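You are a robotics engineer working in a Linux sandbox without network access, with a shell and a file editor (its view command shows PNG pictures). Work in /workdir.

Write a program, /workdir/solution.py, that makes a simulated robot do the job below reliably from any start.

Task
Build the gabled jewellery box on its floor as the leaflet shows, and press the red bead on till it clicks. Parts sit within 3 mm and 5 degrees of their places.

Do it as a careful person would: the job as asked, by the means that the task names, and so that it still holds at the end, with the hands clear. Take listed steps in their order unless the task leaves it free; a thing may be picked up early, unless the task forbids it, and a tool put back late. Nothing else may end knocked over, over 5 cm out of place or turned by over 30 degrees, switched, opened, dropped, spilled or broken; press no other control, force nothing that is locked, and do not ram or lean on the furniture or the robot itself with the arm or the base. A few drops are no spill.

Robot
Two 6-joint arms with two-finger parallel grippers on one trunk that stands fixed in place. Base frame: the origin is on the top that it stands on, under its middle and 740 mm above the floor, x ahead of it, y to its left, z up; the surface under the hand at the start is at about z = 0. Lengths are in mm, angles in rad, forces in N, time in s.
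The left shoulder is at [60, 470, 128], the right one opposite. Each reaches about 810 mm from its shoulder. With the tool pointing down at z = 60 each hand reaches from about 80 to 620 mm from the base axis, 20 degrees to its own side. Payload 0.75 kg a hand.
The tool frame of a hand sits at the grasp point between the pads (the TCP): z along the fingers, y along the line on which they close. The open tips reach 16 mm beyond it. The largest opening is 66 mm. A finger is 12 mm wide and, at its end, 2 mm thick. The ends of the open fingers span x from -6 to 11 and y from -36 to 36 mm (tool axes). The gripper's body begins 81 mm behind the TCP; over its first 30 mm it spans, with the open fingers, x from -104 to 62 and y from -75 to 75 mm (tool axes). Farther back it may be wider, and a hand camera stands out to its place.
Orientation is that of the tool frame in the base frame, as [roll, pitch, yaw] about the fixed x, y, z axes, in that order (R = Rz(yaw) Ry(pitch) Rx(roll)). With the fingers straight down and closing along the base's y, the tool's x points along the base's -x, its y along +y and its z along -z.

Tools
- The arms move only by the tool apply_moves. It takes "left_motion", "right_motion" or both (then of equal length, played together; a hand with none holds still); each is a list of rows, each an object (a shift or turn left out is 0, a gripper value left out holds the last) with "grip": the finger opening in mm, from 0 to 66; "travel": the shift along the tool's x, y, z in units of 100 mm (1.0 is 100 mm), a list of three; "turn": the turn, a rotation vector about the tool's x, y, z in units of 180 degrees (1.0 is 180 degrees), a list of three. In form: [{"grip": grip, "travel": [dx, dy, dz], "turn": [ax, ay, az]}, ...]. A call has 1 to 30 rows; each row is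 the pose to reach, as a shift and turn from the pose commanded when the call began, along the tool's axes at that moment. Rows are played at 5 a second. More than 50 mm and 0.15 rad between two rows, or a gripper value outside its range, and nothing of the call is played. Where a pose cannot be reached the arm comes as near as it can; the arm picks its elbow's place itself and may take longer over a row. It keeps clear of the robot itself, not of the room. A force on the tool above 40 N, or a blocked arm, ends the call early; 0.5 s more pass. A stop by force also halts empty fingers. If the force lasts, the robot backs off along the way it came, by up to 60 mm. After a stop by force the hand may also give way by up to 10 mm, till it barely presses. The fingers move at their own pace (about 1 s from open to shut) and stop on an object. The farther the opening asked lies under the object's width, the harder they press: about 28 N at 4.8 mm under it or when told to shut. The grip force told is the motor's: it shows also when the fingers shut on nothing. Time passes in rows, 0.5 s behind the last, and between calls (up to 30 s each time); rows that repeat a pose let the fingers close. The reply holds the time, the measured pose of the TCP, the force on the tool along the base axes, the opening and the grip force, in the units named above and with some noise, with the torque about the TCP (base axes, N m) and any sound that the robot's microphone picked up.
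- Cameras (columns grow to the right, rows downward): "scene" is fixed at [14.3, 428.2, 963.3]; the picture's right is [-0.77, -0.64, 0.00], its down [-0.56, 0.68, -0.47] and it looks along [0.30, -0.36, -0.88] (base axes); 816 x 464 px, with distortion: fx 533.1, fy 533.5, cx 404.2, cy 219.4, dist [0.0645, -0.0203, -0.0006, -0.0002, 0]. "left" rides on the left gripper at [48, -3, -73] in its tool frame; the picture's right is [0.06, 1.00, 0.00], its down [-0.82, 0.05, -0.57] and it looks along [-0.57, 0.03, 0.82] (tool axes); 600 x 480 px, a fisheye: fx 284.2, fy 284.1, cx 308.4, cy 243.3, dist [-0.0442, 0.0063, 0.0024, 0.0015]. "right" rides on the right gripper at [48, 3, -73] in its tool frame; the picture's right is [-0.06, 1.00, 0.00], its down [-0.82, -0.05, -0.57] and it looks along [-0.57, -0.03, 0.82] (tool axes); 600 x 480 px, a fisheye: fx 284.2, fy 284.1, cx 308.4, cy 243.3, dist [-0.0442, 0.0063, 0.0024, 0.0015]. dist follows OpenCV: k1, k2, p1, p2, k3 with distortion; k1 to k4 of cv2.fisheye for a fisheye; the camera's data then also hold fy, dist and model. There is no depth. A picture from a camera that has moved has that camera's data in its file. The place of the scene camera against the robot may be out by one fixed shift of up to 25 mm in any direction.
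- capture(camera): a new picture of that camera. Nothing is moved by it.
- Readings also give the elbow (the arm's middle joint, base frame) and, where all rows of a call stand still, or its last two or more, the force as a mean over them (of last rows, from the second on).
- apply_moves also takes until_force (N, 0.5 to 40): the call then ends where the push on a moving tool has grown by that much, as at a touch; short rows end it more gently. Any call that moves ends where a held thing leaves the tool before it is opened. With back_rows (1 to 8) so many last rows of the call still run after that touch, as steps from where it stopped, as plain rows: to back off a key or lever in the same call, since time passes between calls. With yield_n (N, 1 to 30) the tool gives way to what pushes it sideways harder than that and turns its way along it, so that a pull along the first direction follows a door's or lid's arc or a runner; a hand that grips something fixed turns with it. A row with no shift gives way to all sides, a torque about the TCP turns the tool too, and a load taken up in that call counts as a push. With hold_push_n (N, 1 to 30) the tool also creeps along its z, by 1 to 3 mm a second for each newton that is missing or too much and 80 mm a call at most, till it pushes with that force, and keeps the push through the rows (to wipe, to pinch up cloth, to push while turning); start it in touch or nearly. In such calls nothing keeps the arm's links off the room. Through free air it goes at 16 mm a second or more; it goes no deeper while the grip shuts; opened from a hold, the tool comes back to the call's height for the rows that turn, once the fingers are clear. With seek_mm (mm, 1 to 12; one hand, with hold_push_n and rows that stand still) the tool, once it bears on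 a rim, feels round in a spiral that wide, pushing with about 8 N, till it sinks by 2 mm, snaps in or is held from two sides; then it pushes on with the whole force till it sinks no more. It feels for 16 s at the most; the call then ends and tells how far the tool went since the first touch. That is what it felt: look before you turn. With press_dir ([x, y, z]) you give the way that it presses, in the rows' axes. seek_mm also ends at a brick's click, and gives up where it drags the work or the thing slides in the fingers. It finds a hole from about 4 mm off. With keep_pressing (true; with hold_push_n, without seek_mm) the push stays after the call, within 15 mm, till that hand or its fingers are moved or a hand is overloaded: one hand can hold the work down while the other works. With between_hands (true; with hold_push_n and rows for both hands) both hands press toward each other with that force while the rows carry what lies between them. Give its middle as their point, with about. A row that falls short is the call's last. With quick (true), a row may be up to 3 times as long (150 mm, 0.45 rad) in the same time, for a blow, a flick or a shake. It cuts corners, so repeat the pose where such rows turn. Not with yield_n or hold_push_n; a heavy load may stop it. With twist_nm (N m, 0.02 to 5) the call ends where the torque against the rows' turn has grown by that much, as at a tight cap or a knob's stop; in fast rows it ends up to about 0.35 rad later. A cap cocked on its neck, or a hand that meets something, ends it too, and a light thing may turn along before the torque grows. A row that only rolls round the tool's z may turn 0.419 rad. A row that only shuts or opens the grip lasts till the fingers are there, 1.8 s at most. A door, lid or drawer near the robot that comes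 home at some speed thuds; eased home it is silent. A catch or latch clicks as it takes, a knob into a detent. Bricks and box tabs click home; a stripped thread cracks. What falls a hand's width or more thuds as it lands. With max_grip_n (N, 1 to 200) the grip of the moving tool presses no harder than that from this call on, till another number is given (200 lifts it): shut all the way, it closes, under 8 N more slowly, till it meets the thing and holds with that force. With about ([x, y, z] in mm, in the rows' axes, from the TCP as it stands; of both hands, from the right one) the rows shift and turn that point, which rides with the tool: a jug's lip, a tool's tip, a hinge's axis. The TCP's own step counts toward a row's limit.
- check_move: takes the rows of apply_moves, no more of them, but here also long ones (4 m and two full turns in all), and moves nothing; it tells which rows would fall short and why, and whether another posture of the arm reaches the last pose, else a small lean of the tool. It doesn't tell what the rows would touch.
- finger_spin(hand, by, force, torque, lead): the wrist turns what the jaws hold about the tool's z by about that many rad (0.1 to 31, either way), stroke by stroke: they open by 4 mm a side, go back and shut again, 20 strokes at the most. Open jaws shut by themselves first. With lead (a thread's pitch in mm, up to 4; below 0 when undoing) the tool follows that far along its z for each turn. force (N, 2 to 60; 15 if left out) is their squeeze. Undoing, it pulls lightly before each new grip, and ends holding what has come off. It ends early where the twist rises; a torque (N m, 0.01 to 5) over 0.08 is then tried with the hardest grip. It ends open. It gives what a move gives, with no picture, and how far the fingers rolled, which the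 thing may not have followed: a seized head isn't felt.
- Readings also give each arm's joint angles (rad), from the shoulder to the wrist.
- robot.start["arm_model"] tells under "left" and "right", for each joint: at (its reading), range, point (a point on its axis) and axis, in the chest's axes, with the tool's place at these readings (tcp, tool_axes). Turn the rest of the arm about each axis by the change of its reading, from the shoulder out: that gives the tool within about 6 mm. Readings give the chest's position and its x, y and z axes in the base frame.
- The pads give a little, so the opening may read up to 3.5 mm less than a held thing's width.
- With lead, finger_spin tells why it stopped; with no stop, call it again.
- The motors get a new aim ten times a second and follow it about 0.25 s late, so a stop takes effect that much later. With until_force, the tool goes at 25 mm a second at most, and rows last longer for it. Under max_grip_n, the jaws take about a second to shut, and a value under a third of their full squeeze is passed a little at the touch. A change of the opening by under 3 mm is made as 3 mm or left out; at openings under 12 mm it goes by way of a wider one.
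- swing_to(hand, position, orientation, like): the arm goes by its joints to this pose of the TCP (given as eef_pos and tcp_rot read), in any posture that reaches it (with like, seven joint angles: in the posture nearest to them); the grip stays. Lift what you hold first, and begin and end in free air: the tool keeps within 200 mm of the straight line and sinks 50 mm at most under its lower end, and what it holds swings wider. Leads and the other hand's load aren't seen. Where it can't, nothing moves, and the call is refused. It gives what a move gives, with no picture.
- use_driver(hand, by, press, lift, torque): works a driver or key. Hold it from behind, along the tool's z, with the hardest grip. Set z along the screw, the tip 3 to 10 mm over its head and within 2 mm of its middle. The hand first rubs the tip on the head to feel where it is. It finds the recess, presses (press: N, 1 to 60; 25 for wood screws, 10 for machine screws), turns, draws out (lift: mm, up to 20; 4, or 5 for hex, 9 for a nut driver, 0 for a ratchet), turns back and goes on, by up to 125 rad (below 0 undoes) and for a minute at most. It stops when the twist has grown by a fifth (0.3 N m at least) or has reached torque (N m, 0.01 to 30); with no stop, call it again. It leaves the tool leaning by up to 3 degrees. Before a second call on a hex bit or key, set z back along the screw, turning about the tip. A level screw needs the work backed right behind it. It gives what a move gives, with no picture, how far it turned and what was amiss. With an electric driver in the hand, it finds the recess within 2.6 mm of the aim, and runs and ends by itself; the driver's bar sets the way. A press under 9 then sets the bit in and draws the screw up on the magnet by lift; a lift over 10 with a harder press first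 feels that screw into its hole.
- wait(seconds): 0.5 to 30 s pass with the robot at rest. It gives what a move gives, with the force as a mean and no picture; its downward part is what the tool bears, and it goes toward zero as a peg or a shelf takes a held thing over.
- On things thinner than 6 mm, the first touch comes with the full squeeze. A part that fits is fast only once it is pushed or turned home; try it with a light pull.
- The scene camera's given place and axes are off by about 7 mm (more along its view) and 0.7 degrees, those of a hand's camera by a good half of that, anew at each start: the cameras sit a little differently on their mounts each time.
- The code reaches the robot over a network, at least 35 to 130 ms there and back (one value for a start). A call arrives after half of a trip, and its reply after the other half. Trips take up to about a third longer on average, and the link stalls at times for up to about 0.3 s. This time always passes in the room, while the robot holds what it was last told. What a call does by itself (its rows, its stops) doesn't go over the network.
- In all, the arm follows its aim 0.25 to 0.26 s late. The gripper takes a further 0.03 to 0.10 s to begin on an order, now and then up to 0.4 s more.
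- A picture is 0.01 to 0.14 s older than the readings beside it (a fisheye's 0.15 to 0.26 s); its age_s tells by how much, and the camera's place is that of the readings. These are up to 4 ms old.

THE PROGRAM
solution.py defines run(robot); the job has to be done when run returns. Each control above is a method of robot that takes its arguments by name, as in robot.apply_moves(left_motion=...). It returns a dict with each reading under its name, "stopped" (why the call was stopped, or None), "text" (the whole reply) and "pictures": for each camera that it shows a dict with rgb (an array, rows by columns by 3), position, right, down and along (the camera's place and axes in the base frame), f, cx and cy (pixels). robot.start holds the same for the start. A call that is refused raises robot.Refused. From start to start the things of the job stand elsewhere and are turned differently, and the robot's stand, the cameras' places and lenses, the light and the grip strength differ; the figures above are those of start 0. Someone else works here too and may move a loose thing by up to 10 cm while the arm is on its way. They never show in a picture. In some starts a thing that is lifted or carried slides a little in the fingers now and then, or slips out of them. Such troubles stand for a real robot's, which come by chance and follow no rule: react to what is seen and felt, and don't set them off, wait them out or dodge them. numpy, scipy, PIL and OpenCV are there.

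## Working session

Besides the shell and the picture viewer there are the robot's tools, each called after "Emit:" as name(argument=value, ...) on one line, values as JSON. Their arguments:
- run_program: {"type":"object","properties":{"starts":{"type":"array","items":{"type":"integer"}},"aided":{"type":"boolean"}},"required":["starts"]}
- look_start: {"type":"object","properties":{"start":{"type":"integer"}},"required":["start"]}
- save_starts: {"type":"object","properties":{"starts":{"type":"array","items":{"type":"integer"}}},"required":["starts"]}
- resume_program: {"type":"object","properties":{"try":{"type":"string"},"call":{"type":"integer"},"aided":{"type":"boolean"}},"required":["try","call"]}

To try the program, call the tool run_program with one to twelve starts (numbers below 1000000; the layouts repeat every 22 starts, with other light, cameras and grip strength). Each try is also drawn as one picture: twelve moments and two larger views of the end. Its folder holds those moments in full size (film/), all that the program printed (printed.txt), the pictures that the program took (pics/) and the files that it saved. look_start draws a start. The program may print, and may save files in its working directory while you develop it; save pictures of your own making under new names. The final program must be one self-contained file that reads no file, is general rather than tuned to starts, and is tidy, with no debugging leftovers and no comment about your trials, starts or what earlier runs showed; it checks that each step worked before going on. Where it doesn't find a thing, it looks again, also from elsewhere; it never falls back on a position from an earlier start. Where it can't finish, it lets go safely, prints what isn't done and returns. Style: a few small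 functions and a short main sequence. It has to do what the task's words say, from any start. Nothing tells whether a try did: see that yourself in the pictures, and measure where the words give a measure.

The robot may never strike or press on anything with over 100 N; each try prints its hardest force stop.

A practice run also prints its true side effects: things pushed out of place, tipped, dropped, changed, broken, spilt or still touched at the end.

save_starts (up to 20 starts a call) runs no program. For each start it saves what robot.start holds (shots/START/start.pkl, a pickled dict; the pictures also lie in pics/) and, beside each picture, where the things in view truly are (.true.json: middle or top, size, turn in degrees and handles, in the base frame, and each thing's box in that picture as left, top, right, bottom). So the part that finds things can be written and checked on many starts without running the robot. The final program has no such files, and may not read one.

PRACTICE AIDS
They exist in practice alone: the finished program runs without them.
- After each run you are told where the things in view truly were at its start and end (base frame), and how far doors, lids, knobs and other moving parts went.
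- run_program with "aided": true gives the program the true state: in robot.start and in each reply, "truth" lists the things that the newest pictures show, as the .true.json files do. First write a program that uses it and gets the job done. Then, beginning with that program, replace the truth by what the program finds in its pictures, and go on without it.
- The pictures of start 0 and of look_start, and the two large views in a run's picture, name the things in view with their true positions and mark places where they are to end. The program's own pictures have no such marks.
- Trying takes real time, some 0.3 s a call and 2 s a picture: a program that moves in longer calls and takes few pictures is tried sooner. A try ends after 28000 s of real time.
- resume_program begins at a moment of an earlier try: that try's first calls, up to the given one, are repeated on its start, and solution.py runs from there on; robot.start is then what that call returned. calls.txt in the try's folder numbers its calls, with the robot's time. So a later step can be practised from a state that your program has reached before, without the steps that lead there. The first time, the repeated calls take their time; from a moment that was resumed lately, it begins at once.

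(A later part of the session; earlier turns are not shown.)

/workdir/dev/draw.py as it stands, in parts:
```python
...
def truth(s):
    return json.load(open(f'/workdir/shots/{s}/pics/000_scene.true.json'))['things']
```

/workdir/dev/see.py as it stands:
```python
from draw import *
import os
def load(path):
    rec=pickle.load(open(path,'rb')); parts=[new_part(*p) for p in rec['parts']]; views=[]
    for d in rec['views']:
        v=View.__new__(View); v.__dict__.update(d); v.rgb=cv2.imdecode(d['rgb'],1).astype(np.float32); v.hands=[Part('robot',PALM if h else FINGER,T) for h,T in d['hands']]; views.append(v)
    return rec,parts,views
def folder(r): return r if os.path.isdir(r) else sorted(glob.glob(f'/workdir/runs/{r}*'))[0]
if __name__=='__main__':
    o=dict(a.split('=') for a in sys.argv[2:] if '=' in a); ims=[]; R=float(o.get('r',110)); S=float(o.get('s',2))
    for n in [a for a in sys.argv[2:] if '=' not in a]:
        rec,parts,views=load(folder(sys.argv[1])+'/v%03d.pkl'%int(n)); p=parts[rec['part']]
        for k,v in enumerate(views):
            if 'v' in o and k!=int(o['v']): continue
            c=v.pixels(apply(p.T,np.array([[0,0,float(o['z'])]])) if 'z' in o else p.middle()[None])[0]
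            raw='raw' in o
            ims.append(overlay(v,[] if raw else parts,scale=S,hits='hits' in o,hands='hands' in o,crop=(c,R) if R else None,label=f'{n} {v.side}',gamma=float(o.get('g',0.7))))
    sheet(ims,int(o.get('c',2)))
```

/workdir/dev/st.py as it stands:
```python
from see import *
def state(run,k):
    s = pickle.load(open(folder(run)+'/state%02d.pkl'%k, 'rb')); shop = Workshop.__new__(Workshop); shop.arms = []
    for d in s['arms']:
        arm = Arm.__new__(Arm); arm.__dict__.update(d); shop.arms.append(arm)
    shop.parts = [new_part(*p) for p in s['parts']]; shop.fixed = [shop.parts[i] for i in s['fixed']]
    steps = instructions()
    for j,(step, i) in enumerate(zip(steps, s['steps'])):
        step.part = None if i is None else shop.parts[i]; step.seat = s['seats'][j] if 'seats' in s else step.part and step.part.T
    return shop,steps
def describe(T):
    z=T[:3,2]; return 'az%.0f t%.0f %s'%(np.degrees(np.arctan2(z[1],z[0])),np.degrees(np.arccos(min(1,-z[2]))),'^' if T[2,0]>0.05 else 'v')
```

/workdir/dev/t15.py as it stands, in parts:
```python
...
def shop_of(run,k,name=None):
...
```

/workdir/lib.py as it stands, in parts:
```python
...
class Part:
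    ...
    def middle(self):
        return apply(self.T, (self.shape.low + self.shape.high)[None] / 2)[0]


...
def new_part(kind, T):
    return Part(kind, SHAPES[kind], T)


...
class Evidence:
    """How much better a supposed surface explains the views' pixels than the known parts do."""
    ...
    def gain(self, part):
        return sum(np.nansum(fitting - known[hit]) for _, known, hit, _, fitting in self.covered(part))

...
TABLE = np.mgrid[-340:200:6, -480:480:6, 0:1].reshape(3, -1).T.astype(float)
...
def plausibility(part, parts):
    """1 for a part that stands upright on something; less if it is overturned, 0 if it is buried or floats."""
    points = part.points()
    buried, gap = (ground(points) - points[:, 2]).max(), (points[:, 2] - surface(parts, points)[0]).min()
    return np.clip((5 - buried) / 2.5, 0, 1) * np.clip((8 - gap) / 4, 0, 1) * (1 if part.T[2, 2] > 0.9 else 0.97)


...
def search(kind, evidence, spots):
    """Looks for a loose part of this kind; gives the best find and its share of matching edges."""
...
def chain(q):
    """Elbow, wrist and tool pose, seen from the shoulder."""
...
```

```bash
cd /workdir && SKIP="grip|watch|slide|STEP|>>" W=190 dev/lg 037_start13
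```

```text
46 calibrated ['0.58', '0.70', '0.66', '0.82', '0.64', '0.77', '0.70', '0.77', '0.84', '0.75', '0.83', '0.81', '0.73', '0.85'] cpu 10
46 found 1 frame[73 240 24][0.0 0.0 1.0] insert[77 -205 38][0.0 0.0 1.0] panel[-36 240 25][0.0 -0.0 1.0] panel[-124 240 25][-0.0 0.0 1.0] beam[-199 35 11][0.0 -0.0 1.0] bead[-227 193 10][0.0
46 PLAN seat long wall right from [-75 -205 50] az90 t40 pad [0 0 60]  -> [41 0 66] az90 t40 cost 0.00 cpu 98
50 v002 q0.93 d0.3/0.1  0.84/0.7
55 DROP at [18 -73 194]
56 TROUBLE Trouble('left the tool (practice)') drop_on_way <- put_in <- carry_out <- carry_out [-88 552 272] [18 -76 225]
101 found 3 long wall[87 -67 43][-0.9 -0.3 -0.0] missing [] cpu 120
112 v004 INSPECT q0.60 [90.6 -61.1 39.7] up [-0.93 -0.36 -0.01] gain [36231] cpu 127
112 PLAN hold long wall right from [91 -61 40] az68 t69 pad [0 -70 5]   cost 2.01 cpu 130
117 v005 q0.78 d4.2/2.1  0.72/0.3
122 REFUSED swing_to it found no way there; nothing moved
122 REFUSED swing_to it found no way there; nothing moved
129 v006 q0.79 d1.8/2.0  0.60/0.7 0.78/0.4
129 EXAMINED pad [0 -67 8] change 3.7/2.0
129 PLAN seat long wall left from OTHER pad [0 0 60]  -> [41 0 66] az-90 t45 cost 0.81 cpu 133
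133 REFUSED swing_to it found no way there; nothing moved
134 REFUSED swing_to it found no way there; nothing moved
138 v007 q0.90 d1.7/0.8  0.73/0.1
144 RECOVERED long wall efforts 5
144 REFUSED swing_to it found no way there; nothing moved
148 PLAN seat short wall right from [-75 -352 50] az-90 t45 pad [0 0 60]  -> [0 80 66] az-0 t45 cost 0.15 cpu 135
152 v008 q0.61 d2.0/1.0  0.68/0.6
157 DROP at [-25 -250 136]
158 TROUBLE Trouble('left the tool (practice)') drop_on_way <- put_in <- carry_out <- carry_out [-88 553 269] [-25 -247 166]
203 found 9 short wall[-79 -219 27][-1.0 0.0 0.0] missing [] cpu 157
213 v010 INSPECT q0.91 [-79.2 -218.5 26.7] up [-1.00 0.00 -0.00] gain [12420 10549] cpu 164
213 PLAN hold short wall right from [-79 -218 27] az-110 t54 pad [0 -31 5] SCOOP 36  cost 5.16 cpu 166
218 v011 q0.81 d0.5/0.2  0.69/0.7
229 v012 q0.82 d0.9/5.6  0.73/1.0 0.79/0.3
229 EXAMINED pad [0 -31 8] change 4.0/5.6
229 PLAN seat short wall left from OTHER pad [0 0 60]  -> [0 80 66] az-0 t30 cost 0.43 cpu 168
236 v013 q0.84 d0.4/0.4  0.71/0.2
242 RECOVERED short wall efforts 5
245 PLAN seat gable right from [-5 -352 44] az-90 t50 pad [0 0 28]  -> [0 62 138] az-0 t50 cost 0.15 cpu 170
249 v014 q0.85 d2.7/0.2  0.73/0.9
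254 DROP at [28 -20 208]
255 TROUBLE Trouble('left the tool (practice)') drop_on_way <- put_in <- carry_out <- carry_out [-88 551 269] [24 -17 217]
303 found 15  missing ['gable'] cpu 190
346 found 16  missing ['long wall', 'gable'] cpu 216
389 found 17  missing ['long wall', 'gable'] cpu 240
435 found 18  missing ['long wall', 'gable'] cpu 263
478 found 19  missing ['long wall', 'gable'] cpu 287
524 found 20  missing ['long wall', 'gable'] cpu 309
570 found 21  missing ['long wall', 'gable'] cpu 329
610 found 22  missing ['long wall', 'gable'] cpu 346
656 found 23  missing ['long wall', 'gable'] cpu 365
702 found 24  missing ['long wall', 'gable'] cpu 384
748 found 25  missing ['long wall', 'gable'] cpu 402
794 found 26  missing ['long wall', 'gable'] cpu 421
794 GAVE UP gable
794 PLAN seat post left from [-79 382 60] az-90 t60 pad [0 0 52]  -> [41 -80 64] az-90 t60 cost 0.10 cpu 421
799 v027 q0.79 d1.0/0.2  0.60/0.5
805 DROP at [-18 350 157]
806 TROUBLE Trouble('left the tool (practice)') drop_on_way <- put_in <- carry_out <- carry_out [-16 353 180] [-89 -415 273]
853 found 28 post[-15 293 26][-0.1 -1.0 0.0] missing ['long wall'] cpu 448
856 TROUBLE Trouble('stopped (left hand): the force on the tool passed its limit at 40 N (the readings are from  moved <- swing <- travel <- face <- views_of <- inspect <- make_sure [75 403 
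867 v029 INSPECT q0.53 [-15.7 292.6 25.1] up [-1.00 0.01 -0.01] gain [6820 5870 5645 6595 5141 6141 5948 4948] cpu 459
867 PLAN hold post left from [-16 293 25] az42 t1 pad [0 0 10]   cost 3.26 cpu 464
872 v030 q0.61 d0.8/0.7  0.71/0.6
882 v031 q0.38 d1.0/1.6  0.48/0.3 0.56/0.3
882 EXAMINED pad [-0 0 9] change 1.2/1.6
882 PLAN seat post right from OTHER pad [0 0 64]  -> [41 -80 64] az0 t0 cost 0.24 cpu 467
888 v032 q0.43 d1.9/1.2  0.71/0.3
894 RECOVERED post efforts 6
897 PLAN seat short wall right from [-133 -352 50] az-90 t40 pad [0 0 60]  -> [0 -80 66] az-0 t40 cost 0.15 cpu 468
901 v033 q0.71 d2.6/1.4  0.65/0.3
906 DROP at [-77 -301 140]
907 TROUBLE Trouble('left the tool (practice)') drop_on_way <- put_in <- carry_out <- carry_out [-90 553 267] [-77 -299 171]
952 found 34  missing ['long wall', 'short wall'] cpu 485
995 found 35  missing ['long wall', 'short wall'] cpu 501
1041 found 36  missing ['long wall', 'short wall'] cpu 517
1084 found 37  missing ['long wall', 'short wall'] cpu 534
1124 found 38  missing ['long wall', 'short wall'] cpu 549
1170 found 39  missing ['long wall', 'short wall'] cpu 568
1213 found 40  missing ['long wall', 'short wall'] cpu 585
1256 found 41  missing ['long wall', 'short wall'] cpu 603
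1299 found 42  missing ['long wall', 'short wall'] cpu 620
1345 found 43  missing ['long wall', 'short wall'] cpu 638
1391 found 44  missing ['long wall', 'short wall'] cpu 657
1434 found 45  missing ['long wall', 'short wall'] cpu 675
1434 GAVE UP short wall
```

```bash
cd /workdir && grep -h "TROUBLE.*force" runs/037_start*/log.txt | sed -E 's/.*limit at ([0-9]+ N).*make_sure/\1/'; sed -n '1119,1131p' runs/037_start4/calls.txt | cut -c1-260; sed -n '854,858p' runs/037_start13/calls.txt | cut -c1-260; ls runs/037_start4/film runs/037_start4/pics | head -24
```

```text
40 N [75 403 624] [-89 -415 271]
106 N [53 625 570] [-139 -411 275]
56 N [58 621 567] [-139 -411 275]
55 N [63 622 567] [-139 -411 275]
50 N [66 617 565] [-139 -411 275]
52 N [72 611 564] [-139 -411 275]
1119 1759.5 s apply_moves
1120 1760.9 s swing_to
1121 1761.9 s wait
1122 1762.0 s capture
1123 1764.5 s swing_to
1124 1766.4 s swing_to
1125 1767.4 s wait
1126 1767.5 s capture
1127 1769.8 s swing_to
1128 1771.3 s swing_to
1129 1772.0 s apply_moves
1130 1773.7 s swing_to
1131 1774.5 s apply_moves
854 1421.3 s apply_moves
855 1423.5 s swing_to
856 1424.1 s swing_to
857 1424.9 s apply_moves
858 1427.2 s swing_to
runs/037_start4/film:
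00_0s.png
01_41s.png
02_118s.png
03_184s.png
04_298s.png
05_447s.png
06_712s.png
07_987s.png
08_1223s.png
09_1436s.png
10_1766s.png
11_1984s.png

runs/037_start4/pics:
000_left.json
000_left.png
000_right.json
000_right.png
000_scene.json
000_scene.png
006_left.json
006_left.png
010_left.json
```

View /workdir/runs/037_start4/film.png

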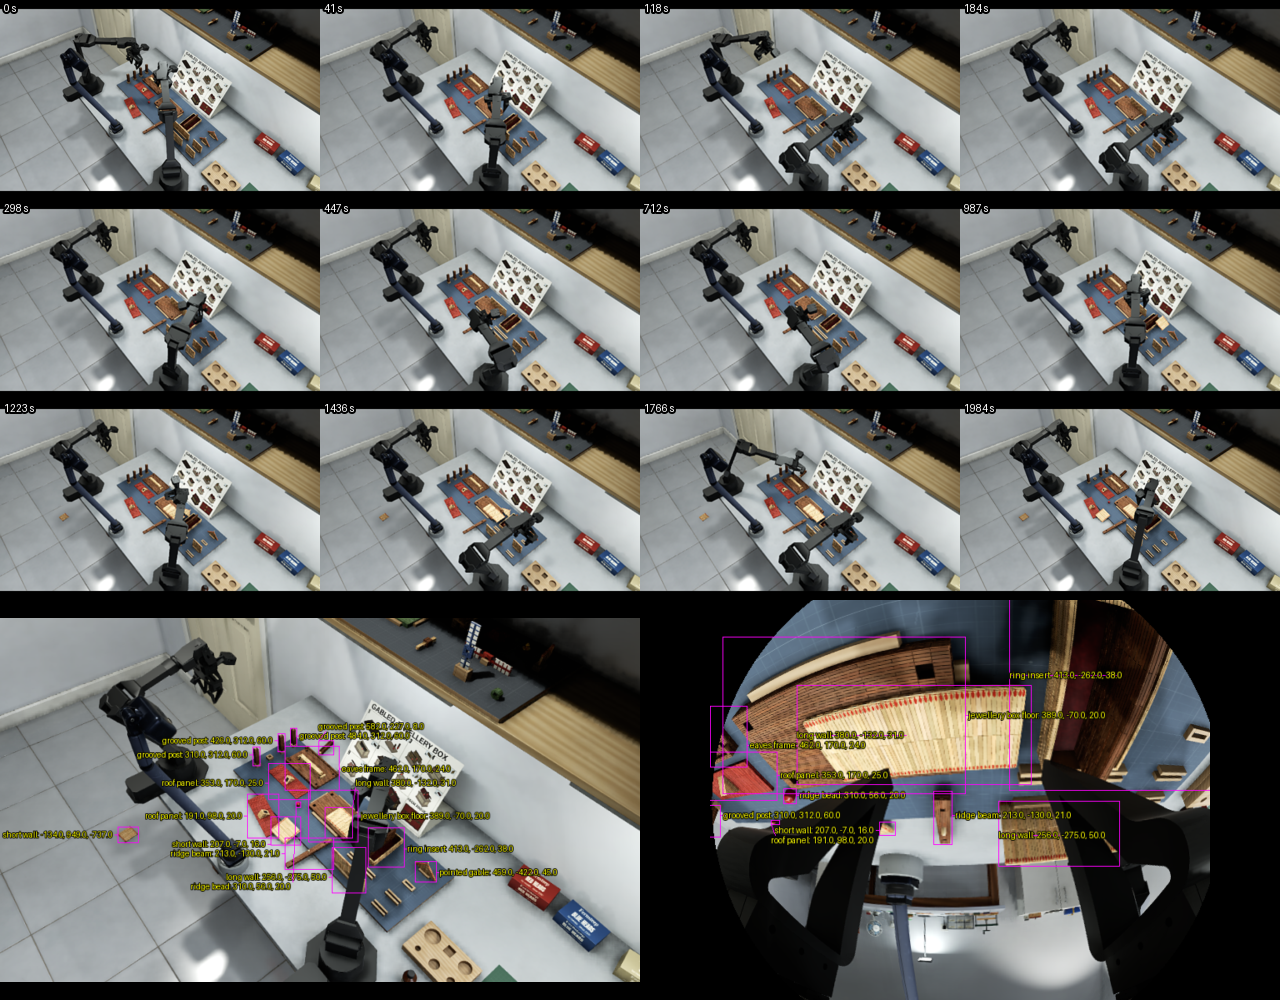

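```bash
cd /workdir/dev && export OMP_NUM_THREADS=1 && ls ../runs/037_start4/act11* ../runs/037_start13/act08* | tr '\n' ' '; python3 - <<'EOF'
from t15 import *
for run,names in (('037_start4',['act1118.pkl','act1129.pkl','act1131.pkl','act1133.pkl','act1135.pkl']),('037_start13',['act0857.pkl'])):
  for n in names:
    try: shop,steps=shop_of(run,0,n)
    except Exception as e: continue
    a=shop.arms[0]; e,w,T=chain(a.q); print(n,a.q,'elbow',e+[60,470,128],'wrist',w+[60,470,128],'span %.0f'%norm(w),'tool',T[:3,3]+[60,470,128],'F',a.force)
EOF
```

```text
../runs/037_start13/act0867.pkl ../runs/037_start13/act0876.pkl ../runs/037_start13/act0882.pkl ../runs/037_start4/act1106.pkl ../runs/037_start4/act1118.pkl ../runs/037_start4/act1128.pkl ../runs/037_start4/act1130.pkl ../runs/037_start4/act1132.pkl ../runs/037_start4/act1134.pkl ../runs/037_start4/act1136.pkl act1118.pkl [-0.14  0.83  0.91 -0.65  1.45  1.66] elbow [318.61 433.74 287.22] wrist [611.65 392.66 237.81] span 568 tool [593.  274.5  77.9] F [-9.8  1.9  0.6]
```

```bash
cd /workdir/dev && export OMP_NUM_THREADS=1 && python3 - <<'EOF'
from t15 import *
for run,names in (('037_start4',['act1128.pkl','act1130.pkl','act1136.pkl']),):
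  for n in names:
    shop,steps=shop_of(run,0,n)
    a=shop.arms[0]; e,w,T=chain(a.q); print(n,a.q,'elbow',e+[60,470,128],'wrist',w+[60,470,128],'span %.0f'%norm(w),'tool',T[:3,3]+[60,470,128],'F',a.force)
EOF
grep ">>" ../runs/037_start4/log.txt | tail -5 | cut -c1-420
```

```text
act1128.pkl [ 0.   -0.11  0.84  0.44  1.38  0.01] elbow [ 86.58 470.13 432.69] wrist [286.15 471.1  656.68] span 575 tool [443.2 555.9 567.1] F [2.  0.9 4. ]
act1130.pkl [ 0.05 -0.11  0.83  0.33  1.36  0.16] elbow [ 86.87 471.31 432.66] wrist [286.02 481.04 656.81] span 575 tool [448.2 552.4 564.7] F [-7.3 -0.7 -7.1]
act1136.pkl [ 0.17 -0.1   0.84  0.01  1.3   0.55] elbow [ 87.79 474.83 432.55] wrist [286.86 509.43 654.3 ] span 574 tool [461.8 542.4 563.8] F [-1.2  1.3 -2.3]
1130  1774    >> swing_to stopped (left hand): the force on the tool passed its limit at 56 N (the readings are from after the stop); the commanded pose is now the measured one stops so far: 2, the hardest at 106 N | stopped (left hand): the force on the tool passed its limit at 56 N (the readings are from after the stop); the commanded pose is now the measured one
1132  1776    >> swing_to stopped (left hand): the force on the tool passed its limit at 55 N (the readings are from after the stop); the commanded pose is now the measured one stops so far: 3, the hardest at 106 N | stopped (left hand): the force on the tool passed its limit at 55 N (the readings are from after the stop); the commanded pose is now the measured one
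1134  1779    >> swing_to stopped (left hand): the force on the tool passed its limit at 50 N (the readings are from after the stop); the commanded pose is now the measured one stops so far: 4, the hardest at 106 N | stopped (left hand): the force on the tool passed its limit at 50 N (the readings are from after the stop); the commanded pose is now the measured one
1136  1781    >> swing_to stopped (left hand): the force on the tool passed its limit at 52 N (the readings are from after the stop); the commanded pose is now the measured one stops so far: 5, the hardest at 106 N | stopped (left hand): the force on the tool passed its limit at 52 N (the readings are from after the stop); the commanded pose is now the measured one
1147  1796    >> apply_moves None right joints allow a turn about the tool's z of: [1.745, -4.189] | heard: thud | stops so far: 5, the hardest at 106 N
```

```bash
cd /workdir/dev && export OMP_NUM_THREADS=1 && cat > t17.py <<'EOF'
"""offline search on saved surveys: t17.py run:n:kind ..."""
from see import *
NAMES={'post':'post','long wall':'long wall','short wall':'short wall','gable':'gable','panel':'panel','beam':'beam','bead':'bead','insert':'insert','frame':'frame'}
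def true_parts(rec,kind,ox):
    out={}
    for n,tr in rec['truth']:
        for t in (tr['things'] if isinstance(tr,dict) else tr):
            if t['name'].endswith(kind): c=np.array(t['centre'])-[ox,-70,0]; out[tuple(c.round())]=(c,t)
    return list(out.values())
def case(a):
    run,n,kind=a.split(':'); kind=kind.replace('_',' '); rec,parts,views=load(folder(run)+'/survey%03d.pkl'%int(n)); s=int(run.split('start')[1])%22
    ox=max(x['centre'][0]-95 for x in truth(s) if 'post' in x['name']) if s<20 else 339
    known=[new_part(*p) for p in rec['before']]
    tp=[(c,t) for c,t in true_parts(rec,kind,ox) if all(norm(p.middle()-c)>8 for p in known if p.kind==kind) and c[2]>0]
    return rec,known,views,kind,tp
if __name__=='__main__':
  for a in sys.argv[1:]:
    rec,known,views,kind,tp=case(a); t0=time.time(); ev=Evidence(views,known); t1=time.time()
    p,q=search(kind,ev,TABLE)
    print(a,'true',[(c.round(),round(t['tilt'])) for c,t in tp],'found',p.middle().round(),p.T[2,:3],'q%.2f g%.0f pl%.2f'%(q,ev.gain(p),plausibility(p,known)),'%.0f+%.0fs'%(t1-t0,time.time()-t1),flush=True)
EOF
python3 t17.py 037_start4:3:long_wall 037_start4:4:long_wall 037_start4:22:gable 037_start4:34:post > /tmp/a.txt 2>&1 & python3 t17.py 037_start13:15:gable 037_start13:34:short_wall 037_start13:3:long_wall > /tmp/b.txt 2>&1; wait; cat /tmp/a.txt /tmp/b.txt; cat zoom.py
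```

```text
037_start4:3:long_wall true [(array([ 32., -62.,  66.]), 0)] found [ -70. -479.   -9.] [-0.95  0.29 -0.13] q0.00 g921 pl0.00 4+10s
037_start4:4:long_wall true [(array([ 32., -62.,  66.]), 0)] found [ -87. -486.   -8.] [-0.95  0.28 -0.14] q0.00 g583 pl0.00 4+10s
037_start4:22:gable true [(array([  80., -110.,   21.]), 102)] found [ -7. -60.  37.] [-0.92 -0.1  -0.38] q0.01 g5800 pl0.10 4+10s
037_start4:34:post true [(array([193., 297.,   8.]), 90)] found [193. 298.   5.] [-0.98  0.19 -0.02] q0.40 g444 pl0.09 4+22s
037_start13:15:gable true [(array([  -5., -352.,   45.]), 0)] found [ -86. -489.   -4.] [-0.49  0.03 -0.87] q0.00 g1140 pl0.00 5+9s
037_start13:34:short_wall true [(array([ -75., -352.,   50.]), 0), (array([-133., -352.,   50.]), 0)] found [-149. -191.   34.] [-0.85 -0.02  0.52] q0.07 g688 pl0.97 4+9s
037_start13:3:long_wall true [(array([ 88., -65.,  42.]), 90)] found [ 87. -67.  43.] [-0.94 -0.34 -0.02] q0.75 g24923 pl0.97 5+11s
"""zoom.py RUN x,y,z n[:v].. r= s= c= raw=1"""
from see import *
o=dict(a.split('=') for a in sys.argv[3:] if '=' in a); P=np.array([[float(a) for a in sys.argv[2].split(',')]]); ims=[]
for n in [a for a in sys.argv[3:] if '=' not in a]:
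    n,*vs=n.split(':')
    rec,parts,views=load(folder(sys.argv[1])+'/v%03d.pkl'%int(n))
    for k,v in enumerate(views):
        if vs and str(k) not in vs: continue
        for raw in ([1,0] if o.get('raw')=='2' else [int(o.get('raw',0))]):
            ims.append(overlay(v,[] if raw else parts,scale=float(o.get('s',4)),crop=(v.pixels(P)[0],float(o.get('r',50))),label=f'{n} {v.side}',gamma=float(o.get('g',0.7))))
sheet(ims,int(o.get('c',4)))
```

```bash
cd /workdir && ls && wc -l src/*.py && cat dev/cfg.py && cat src/10_geom.py src/20_kit.py
```

```text
__pycache__
build.sh
dev
lib.py
my
old
pics
runs
shots
solution.py
src
start0
  195 src/10_geom.py
  214 src/20_kit.py
  347 src/30_vision.py
  241 src/40_arm.py
  425 src/50_plan.py
  497 src/60_work.py
   31 src/90_main.py
 1950 total
RESUME, LAST, STOP, MOST = None, 16, False, 12
SEED, DROPS = 1, [(4, 1), (6, 1), (10, 1), (0, 1), (7, 1)]
"""Builds the gabled jewellery box and presses its bead on.

The world frame is that of the kit: its origin lies on the table under the middle of the box's floor.
Each arm calibrates itself against the kit, and each part is measured in the fingers by both hand
cameras before it is put in. Lengths are in mm, angles in rad unless they are named degrees.
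"""
import contextlib
import functools
import itertools

import cv2
import numpy as np
from numpy.linalg import inv, norm
from scipy.optimize import least_squares
from scipy.sparse.csgraph import dijkstra
from scipy.spatial import ConvexHull, cKDTree
from scipy.spatial.transform import Rotation

X, Y, Z = np.eye(3)
SIGNS = (-1, 1)
RANDOM = np.random.default_rng(0)


# ---------------------------------------------------------------- poses

def pose(R=np.eye(3), p=(0., 0., 0.)):
    R, p = np.asarray(R), np.asarray(p)
    T = np.zeros(np.broadcast_shapes(R.shape[:-2], p.shape[:-1]) + (4, 4))
    T[..., :3, :3], T[..., :3, 3], T[..., 3, 3] = R, p, 1
    return T


def shifted(T, d):
    return pose(p=d) @ T


def spin(vector):
    vector = np.array(vector, float)
    return Rotation.from_rotvec(vector.reshape(-1, 3)).as_matrix().reshape(vector.shape + (3,))


def turn(axis, degrees):
    angle, cross = np.radians(degrees)[..., None, None], np.cross(np.eye(3), axis)
    return np.eye(3) + np.sin(angle) * cross + (1 - np.cos(angle)) * (cross @ cross)


def twist(x):
    """The pose for a shift and a rotation vector."""
    x = np.asarray(x, float)
    return pose(spin(x[..., 3:]), x[..., :3])


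def untwist(T):
    vector = Rotation.from_matrix(T[..., :3, :3].reshape(-1, 3, 3)).as_rotvec()
    return np.concatenate([T[..., :3, 3], vector.reshape(T.shape[:-2] + (3,))], -1)


def apply(T, points):
    return points @ np.swapaxes(T[..., :3, :3], -1, -2) + T[..., None, :3, 3]


def unit(v):
    return v / (norm(v, axis=-1, keepdims=True) + 1e-12)


def thinned(points, spacing):
    return points[np.unique((points / spacing).round(), axis=0, return_index=True)[1]]


def gap_between(A, B):
    """Distance and angle in degrees between two poses."""
    x = untwist(inv(A) @ B)
    return norm(x[..., :3], axis=-1), np.degrees(norm(x[..., 3:], axis=-1))


def between(A, B, shares):
    """Poses along the straight way from A to B."""
    x = np.multiply.outer(shares, untwist(inv(A) @ B))
    return A @ twist(x)


def pointing(azimuth, tilt):
    """A tool's axes, tilted from straight down toward an azimuth, with its camera underneath (degrees)."""
    return turn(Z, azimuth) @ turn(Y, -np.asarray(tilt)) @ np.diag([-1., 1., -1.])


# ---------------------------------------------------------------- shapes

MATERIALS = {'table': [(170, 172, 170), (170, 172, 170)], 'blue': [(84, 100, 114), (50, 42, 34)],
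             'brown': [(138, 90, 60), (48, 25, 14)], 'pale': [(215, 188, 145), (118, 86, 52)],
             'red': [(165, 66, 56), (88, 30, 27)], 'dark': [(28, 22, 19), (10, 7, 6)],
             'felt': [(52, 13, 12), (40, 10, 9)], 'pine': [(170, 142, 112), (76, 62, 46)],
             'band': [(195, 135, 100), (108, 56, 31)], 'ivory': [(238, 228, 198), (170, 148, 110)],
             'ruby': [(180, 55, 50), (70, 16, 15)],
             'paper': [(170, 172, 170), (170, 172, 170)], 'ignored': [(35, 35, 33), (35, 35, 33)],
             'glare': [(190, 70, 65), (70, 16, 15)]}
KIND = {name: i for i, name in enumerate(MATERIALS)}
TOP_COLOURS, SIDE_COLOURS = np.swapaxes(np.array(list(MATERIALS.values()), float), 0, 1)


def shade(kind, normal):
    """The colour that a material shows on a face with this normal."""
    up = np.clip(normal[..., 2:], 0, 1)
    return up * TOP_COLOURS[kind] + (1 - up) * SIDE_COLOURS[kind]


def block(*spans):
    """Corners of a block; a single number stands for a span from minus to plus that much."""
    return np.array(list(itertools.product(*[(-a, a) if np.isscalar(a) else a for a in spans])), float)


def lathe(*rings, sides=16):
    a = np.arange(sides) * 2 * np.pi / sides
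    return np.vstack([np.c_[r * np.cos(a), r * np.sin(a), np.full(sides, z)] for r, z in rings])


def join(*corners):
    return np.vstack(corners)


class Shape:
    """A union of convex solids, each given as (material, corners)."""

    def __init__(self, solids, spacing=2.5):
        self.corners = np.vstack([corners for _, corners in solids])
        self.low, self.high = self.corners.min(0), self.corners.max(0)
        planes, kinds, edges, self.first, done = [], [], [], [], 0
        for material, corners in solids:
            faces = ConvexHull(corners).equations
            faces = faces[np.unique(faces.round(4) + 0., axis=0, return_index=True)[1]]
            on = np.abs(corners @ faces[:, :3].T + faces[:, 3]) < 1e-3
            for i, j in itertools.combinations(range(len(corners)), 2):
                shared = np.flatnonzero(on[i] & on[j])
                if len(shared) == 2:
                    edges.append((done + i, done + j, *(len(planes) + shared)))
            self.first.append(len(planes))
            done += len(corners)
            kinds += [KIND[material]] * len(faces)
            planes += list(faces)
        self.planes, self.kinds, self.edges = np.array(planes), np.array(kinds), np.array(edges)
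        self.solid = np.searchsorted(self.first, np.arange(len(planes)), 'right') - 1
        self.points, self.faces = self.skin(solids, spacing)

    def skin(self, solids, spacing):
        """Points spread evenly over the outer surface, and the faces that they lie on."""
        points, faces = [], []
        for f, plane in enumerate(self.planes):
            corners = solids[self.solid[f]][1]
            rim = corners[np.abs(corners @ plane[:3] + plane[3]) < 1e-3]
            centre = rim.mean(0)
            axes = np.linalg.svd(rim - centre)[2][:2]
            flat = (rim - centre) @ axes.T
            steps = [np.linspace(a + 0.2, b - 0.2, int((b - a) / spacing) + 2) for a, b in zip(flat.min(0), flat.max(0))]
            grid = np.stack(np.meshgrid(*steps), -1).reshape(-1, 2) @ axes + centre
            own = self.planes[self.solid == self.solid[f]]
            grid = grid[(grid @ own[:, :3].T + own[:, 3]).max(1) < 0.01]
            grid = grid[self.depth(grid + 0.05 * plane[:3]) < 0]
            points.append(grid)
            faces += [f] * len(grid)
        return np.vstack(points), np.array(faces)

    def depth(self, points):
        """How deep points lie inside; negative outside."""
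        heights = self.planes[:, :3] @ points.T + self.planes[:, 3:]
        return -np.maximum.reduceat(heights, self.first).min(0)

    def cast(self, origin, rays):
        """Distance and face at which rays from one point first meet the shape."""
        distance, face = np.full(len(rays), np.inf), np.zeros(len(rays), int)
        with np.errstate(divide='ignore', invalid='ignore'):
            a, b = (self.low - origin) / rays, (self.high - origin) / rays
            near = np.flatnonzero(np.maximum(np.minimum(a, b).max(1), 0) < np.maximum(a, b).min(1))
            if len(near):
                slope = self.planes[:, :3] @ rays[near].T
                t = -(self.planes[:, :3] @ origin + self.planes[:, 3])[:, None] / slope
                entries = np.where(slope < 0, t, -np.inf)
                enter = np.maximum.reduceat(entries, self.first)
                leave = np.minimum.reduceat(np.where(slope >= 0, t, np.inf), self.first)
                enter = np.where((enter < leave) & (enter > 0), enter, np.inf)
                distance[near] = enter.min(0)
                face[near] = np.where(self.solid[:, None] == enter.argmin(0), entries, -np.inf).argmax(0)
        return distance, face


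class Part:
    def __init__(self, kind, shape, T):
        self.kind, self.shape, self.T = kind, shape, T

    def points(self):
        return apply(self.T, self.shape.points)

    def middle(self):
        return apply(self.T, (self.shape.low + self.shape.high)[None] / 2)[0]


# ---------------------------------------------------------------- the kit

BOARD_TOP, FLOOR_TOP, FRAME_FOOT = 12., 28., 104.
BOARD_X, BOARD_Y = (-165, 135), (-420, 420)
CORNERS = [(i * 41., j * 80.) for j in SIGNS for i in (1, -1)]
HOLDERS = {'post': [(x, 382) for x in (-79, -21, 37, 95)],
           'long wall': [(-75, -205), (-133, -205)],
           'short wall': [(-75, -352), (-133, -352)],
           'gable': [(-5, -352), (70, -352)]}


def board_solids():
    solids = [('blue', block(BOARD_X, BOARD_Y, (0, BOARD_TOP))), ('brown', block(56, 95, (12, FLOOR_TOP)))]
    solids += [('dark', block(5, 5, (27, 28.02)) + [x, y, 0]) for x, y in CORNERS]
    for s in SIGNS:
        solids += [('pine', block((s * 56.5, s * 65.5), 66.5, (12, 20))),
                   ('pine', block(39.4, (s * 95.5, s * 104.5), (12, 20)))]
    sizes = {'post': (11, 11), 'long wall': (8.8, 60), 'short wall': (8.8, 28.4), 'gable': (8.8, 21.4)}
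    for kind, places in HOLDERS.items():
        solids += [('pine', block(*sizes[kind], (12, 23)) + [x, y, 0]) for x, y in places]
    return solids


def post_solids():
    """The origin lies under the shoulder; the grooves face -x and +y."""
    z = (0, 76)
    body = [block((-4, 8), (-8, 4), z), block((-8, -4), (-8, -3.25), z), block((3.25, 8), (4, 8), z),
            block((-8, -3.25), (3.25, 8), z)]
    return [('brown', corners) for corners in body] + [
        ('dark', block((-4.02, -3), 3.25, (0.1, 75.9))), ('dark', block(3.25, (3, 4.02), (0.1, 75.9))),
        ('pale', lathe((3, 76), (3, 82), (2, 83))),
        ('pale', join(block(4.4, 4.4, (-10, 0)), block(3.4, 3.4, (-11,))))]


def frame_solids():
    solids = [('brown', block(57, 95, (0, 8))), ('pale', block(8, 59, (8, 24)))]
    solids += [('dark', block(4, 4, (7, 8.02)) + [x, y, 0]) for x, y in CORNERS]
    for s in SIGNS:
        solids += [('brown', block((s * 57, s * 51.7), 95, (8, 14.6))),
                   ('dark', block(16, (s * 59, s * 65), (7, 8.02))),
                   ('pale', block(12, (s * 65, s * 71), (8, 17)))]
        solids += [('brown', block((s * 51.7, s * 42), (e * 89, e * 95), (8, 14.6))) for e in SIGNS]
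    return solids


def wall_solids(half):
    return [('pale', block(2.5, half, (0, 75)))] + [('band', block(2.52, half - 0.1, z)) for z in ((0.1, 5.5), (69.7, 74.9))]


def gable_solids():
    """The origin lies under the shoulder."""
    def plate(half, eave):
        return np.array([(s * half, y, z) for s in SIGNS for y, z in
                         [(43.5, 0), (43.5, eave), (3, 40.5 + eave), (-3, 40.5 + eave), (-43.5, eave), (-43.5, 0)]])
    return [('band', plate(2.5, 4.2)), ('pale', plate(2.52, 0.2)),
            ('pale', lathe((2.45, 44), (2.45, 57.3), (1.8, 58.3))), ('pale', block(2.5, 15, (-6.7, 0)))]


def panel_solids():
    """The eave, and the dormer's window, lie toward -x."""
    dormer = np.array([(x, y, z) for y in (-11, 11) for x, z in [(-17, 5), (22.7, 5), (2.9, 25)]])
    window = np.array([(x + d, y, x + 22.3) for x in (-12, -2) for y in (-6, 6) for d in (0, 1)])
    return [('red', block(31, 88, (0, 5))), ('pale', dormer), ('dark', window)]


def insert_solids():
    solids = [('felt', block(36, 70, (0.1, 3))), ('brown', block(3.5, 66.7, (3, 52)))]
    for s in SIGNS:
        solids += [('pale', block((s * 37, s * 33.2), 70.5, (0, 26))),
                   ('pale', block(33.2, (s * 70.5, s * 66.7), (0, 26)))]
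    return solids


def beam_solids():
    return [('brown', block(8.5, 88, (0, 10.6))), ('ivory', lathe((2.5, 10.6), (2.5, 20), (1.8, 21)))] + [
        ('dark', block(3, 3, (-0.02, 10.62)) + [0, s * 62, 0]) for s in SIGNS]


def bead_solids():
    """The glossy top shows glare rather than its colour."""
    return [('ruby', lathe((7.3, 0), (7.8, 9), (4.6, 14), sides=24)), ('glare', lathe((4.6, 14), (3.3, 16), sides=12)),
            ('pine', lathe((7.2, -0.01), (7.2, 0.1), sides=24)), ('dark', lathe((3, -0.02), (3, 1)))]


SHAPES = {'board': Shape(board_solids(), 4), 'post': Shape(post_solids()), 'frame': Shape(frame_solids()),
          'long wall': Shape(wall_solids(75)), 'short wall': Shape(wall_solids(36)),
          'gable': Shape(gable_solids()), 'panel': Shape(panel_solids()), 'insert': Shape(insert_solids()),
          'beam': Shape(beam_solids()), 'bead': Shape(bead_solids(), 1.5),
          'leaflet': Shape([('paper', join(block((155, 280), (-230, 260), (0,)), block((263, 280), (-230, 260), (270,))))], 9)}
UNDERSIDES = {'post': [X, -X, Y, -Y], 'long wall': [X], 'short wall': [X], 'gable': [X], 'insert': [-Z, X, Y],
              'frame': [-Z, Z], 'panel': [-Z, (0.58, 0, 0.81), (-0.51, 0, 0.86)], 'beam': [-Z, X, Z], 'bead': [-Z, (1, 0, -0.055)]}
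QUARTERS = pose(turn(Z, np.arange(0, 360, 90)))
TWINS = {'panel': QUARTERS[2:3], 'beam': [pose(turn(Y, 180), 10.6 * Z)],
         'short wall': [pose(turn(X, 90), (0, 37.5, 37.5))],
         'post': [*QUARTERS[1:], *pose(turn(X, 180), 76 * Z) @ QUARTERS]}
STEADY = ('insert', 'frame', 'panel', 'beam', 'bead')
PLATES = ('long wall', 'short wall', 'gable')


def attitudes(kind):
    """Turns that leave a part lying steadily on a level top."""
    return [Rotation.align_vectors([-Z], [down])[0].as_matrix() for down in UNDERSIDES[kind]]


def at(x, y, z, degrees=0):
    return pose(turn(Z, degrees), (x, y, z))


def new_part(kind, T):
    return Part(kind, SHAPES[kind], T)


def ground(points):
    """Height of the table, the board or the floor under points."""
    x, y = points[..., 0], points[..., 1]
    on_board = (BOARD_X[0] < x) & (x < BOARD_X[1]) & (BOARD_Y[0] < y) & (y < BOARD_Y[1])
    return np.where((abs(x) < 56) & (abs(y) < 95), FLOOR_TOP, BOARD_TOP * on_board)


def standing_parts():
    """The board, the leaflet, and the parts that stand in the board's holders."""
    heights = {'post': 24, 'long wall': 12, 'short wall': 12, 'gable': 18.7}
    held = [new_part(kind, at(x, y, heights[kind])) for kind, places in HOLDERS.items() for x, y in places]
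    return [new_part('board', pose()), new_part('leaflet', pose())] + held


# ---------------------------------------------------------------- the gripper

FINGER = Shape([('ignored', join(block((-3.5, 8), (0, 3), (16,)), block((-23, 33), (2.5, 28), (-58,)))),
                ('ignored', block((-24, 33), (2.5, 36), (-85, -58)))], 4)
PALM = Shape([('ignored', block((-30, 32), 72, (-120, -81))), ('ignored', block((-104, -30), 26, (-135, -81))),
              ('ignored', block((32, 62), 11, (-100, -76))), ('ignored', block(32, 32, (-230, -120)))], 8)


def hand_parts(tool, gap):
    return [Part('robot', FINGER, tool @ pose(np.diag([1., s, 1.]), (0, s * gap / 2, 0))) for s in SIGNS] + [
        Part('robot', PALM, tool)]


# ---------------------------------------------------------------- the leaflet

SEATS = {'post': [(0, 0, 78)], 'frame': [(0, -62, 8), (0, 62, 8)], 'gable': [(0, 0, 58)], 'beam': [(0, 0, 21)]}
PLAY = {'post': (0.4, 0.4, 0.2, 0.003, 0.003, 0.03), 'frame': (1, 1, 0.3, 0.004, 0.004, 0.012),
        'gable': (0.8, 0.8, 0.3, 0.005, 0.02, 0.015), 'beam': (1.5, 1.5, 1, 0.01, 0.04, 0.02)}
FITS = {'post': (4, -11, 1, 6), 'long wall': (75, 0, 0.6, 0), 'short wall': (36, 0, 0.6, 0), 'insert': (70, 0, 0.9, 0),
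        'frame': (80, 0, 0.9, 5), 'gable': (15, -6.7, 0.8, 6), 'panel': (88, 0, 1, 0), 'beam': (62, 0, 0.7, 5),
        'bead': (3, 0, 0.8, 5)}


class Step:
    """One part's place. It enters from depth above it, between or onto the parts of the supporting steps."""

    def __init__(self, kind, T, depth, supports=(), turns=(0, 180)):
        self.kind, self.depth, self.supports, self.part, self.seat = kind, depth, supports, None, None
        self.goals = np.array([T @ at(0, 0, 0, degrees) for degrees in turns])
        if kind.endswith('wall'):
            self.goals = np.vstack([self.goals, self.goals @ pose(turn(X, 180), 75 * Z)])
        half, level, self.slack, self.stir = FITS[kind]
        self.foot = apply(T, np.array([(0, s * half, level) for s in SIGNS]))
        self.efforts = self.searches = self.misfits = 0

    def props(self):
        """The supporting parts, each with its pose at rest and the spread of that pose."""
        return {step.part: (step.seat, PLAY[step.kind]) for step in self.supports}

    def misses(self, part, T):
        """The ways from the two ends of a part's foot to where they lie in pose T."""
        foot = apply(inv(self.nearest_goal(T)), self.foot)
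        return apply(T, foot) - apply(part.T, foot)

    def offset(self):
        """The level shift and turn by which the supports' seats lie off their places."""
        if not self.supports:
            return pose()
        seats = [(np.array(SEATS[step.kind], float), step) for step in self.supports]
        wanted = np.vstack([apply(step.nearest_goal(step.part.T), points) for points, step in seats]) @ [1, 1j, 0]
        found = np.vstack([apply(step.part.T, points) for points, step in seats]) @ [1, 1j, 0]
        angle = np.angle(np.vdot(wanted - wanted.mean(), found - found.mean()))
        shift = found.mean() - wanted.mean() * np.exp(1j * angle)
        return at(shift.real, shift.imag, 0, np.degrees(angle))

    def nearest_goal(self, T):
        return self.goals[gap_between(T, self.goals)[1].argmin()]

    def goals_for(self, part):
        return self.nearest_goal(part.T)[None] if self.has_entered(part) else self.goals

    def place(self, part):
        """Where a part belongs on the supports as they stand."""
        return self.offset() @ self.nearest_goal(part.T)

    def is_over(self, part, aside, above):
        """Whether a part is no farther than this from its way in, and no higher than this over the entry."""
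        misses = self.misses(part, self.place(part))
        upright = gap_between(part.T, self.place(part))[1] < 20
        return upright and norm(misses[:, :2], axis=1).max() < aside and -misses[:, 2].min() < self.depth + above

    def has_entered(self, part):
        return self.is_over(part, 4, -2.2)


def instructions():
    posts = [Step('post', at(x, y, FLOOR_TOP, degrees), 11, turns=[0])
             for (x, y), degrees in zip(CORNERS, (0, -90, 90, 180))]
    walls = [Step('long wall', at(x, 0, FLOOR_TOP), 76, posts[k::2]) for k, x in enumerate((41, -41))]
    walls += [Step('short wall', at(0, y, FLOOR_TOP, 90), 76, posts[k:k + 2]) for k, y in ((2, 80), (0, -80))]
    insert = Step('insert', at(0, 0, FLOOR_TOP), 83, posts)
    frame = Step('frame', at(0, 0, FRAME_FOOT), 8, posts)
    gables = [Step('gable', at(0, y, FRAME_FOOT + 8, 90), 17, [frame]) for y in (62, -62)]
    slope = pose(turn(Y, -45), (-25.3, 0, FRAME_FOOT + 29.9))
    panels = [Step('panel', at(0, 0, 0, degrees) @ slope, 8, [frame], [0]) for degrees in (180, 0)]
    beam = Step('beam', at(0, 0, FRAME_FOOT + 55.9), 9.5, gables)
    bead = Step('bead', at(0, 0, FRAME_FOOT + 67.5), 9.5, [beam], range(0, 360, 30))
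    return posts + walls + [insert, frame] + gables + panels + [beam, bead]
```

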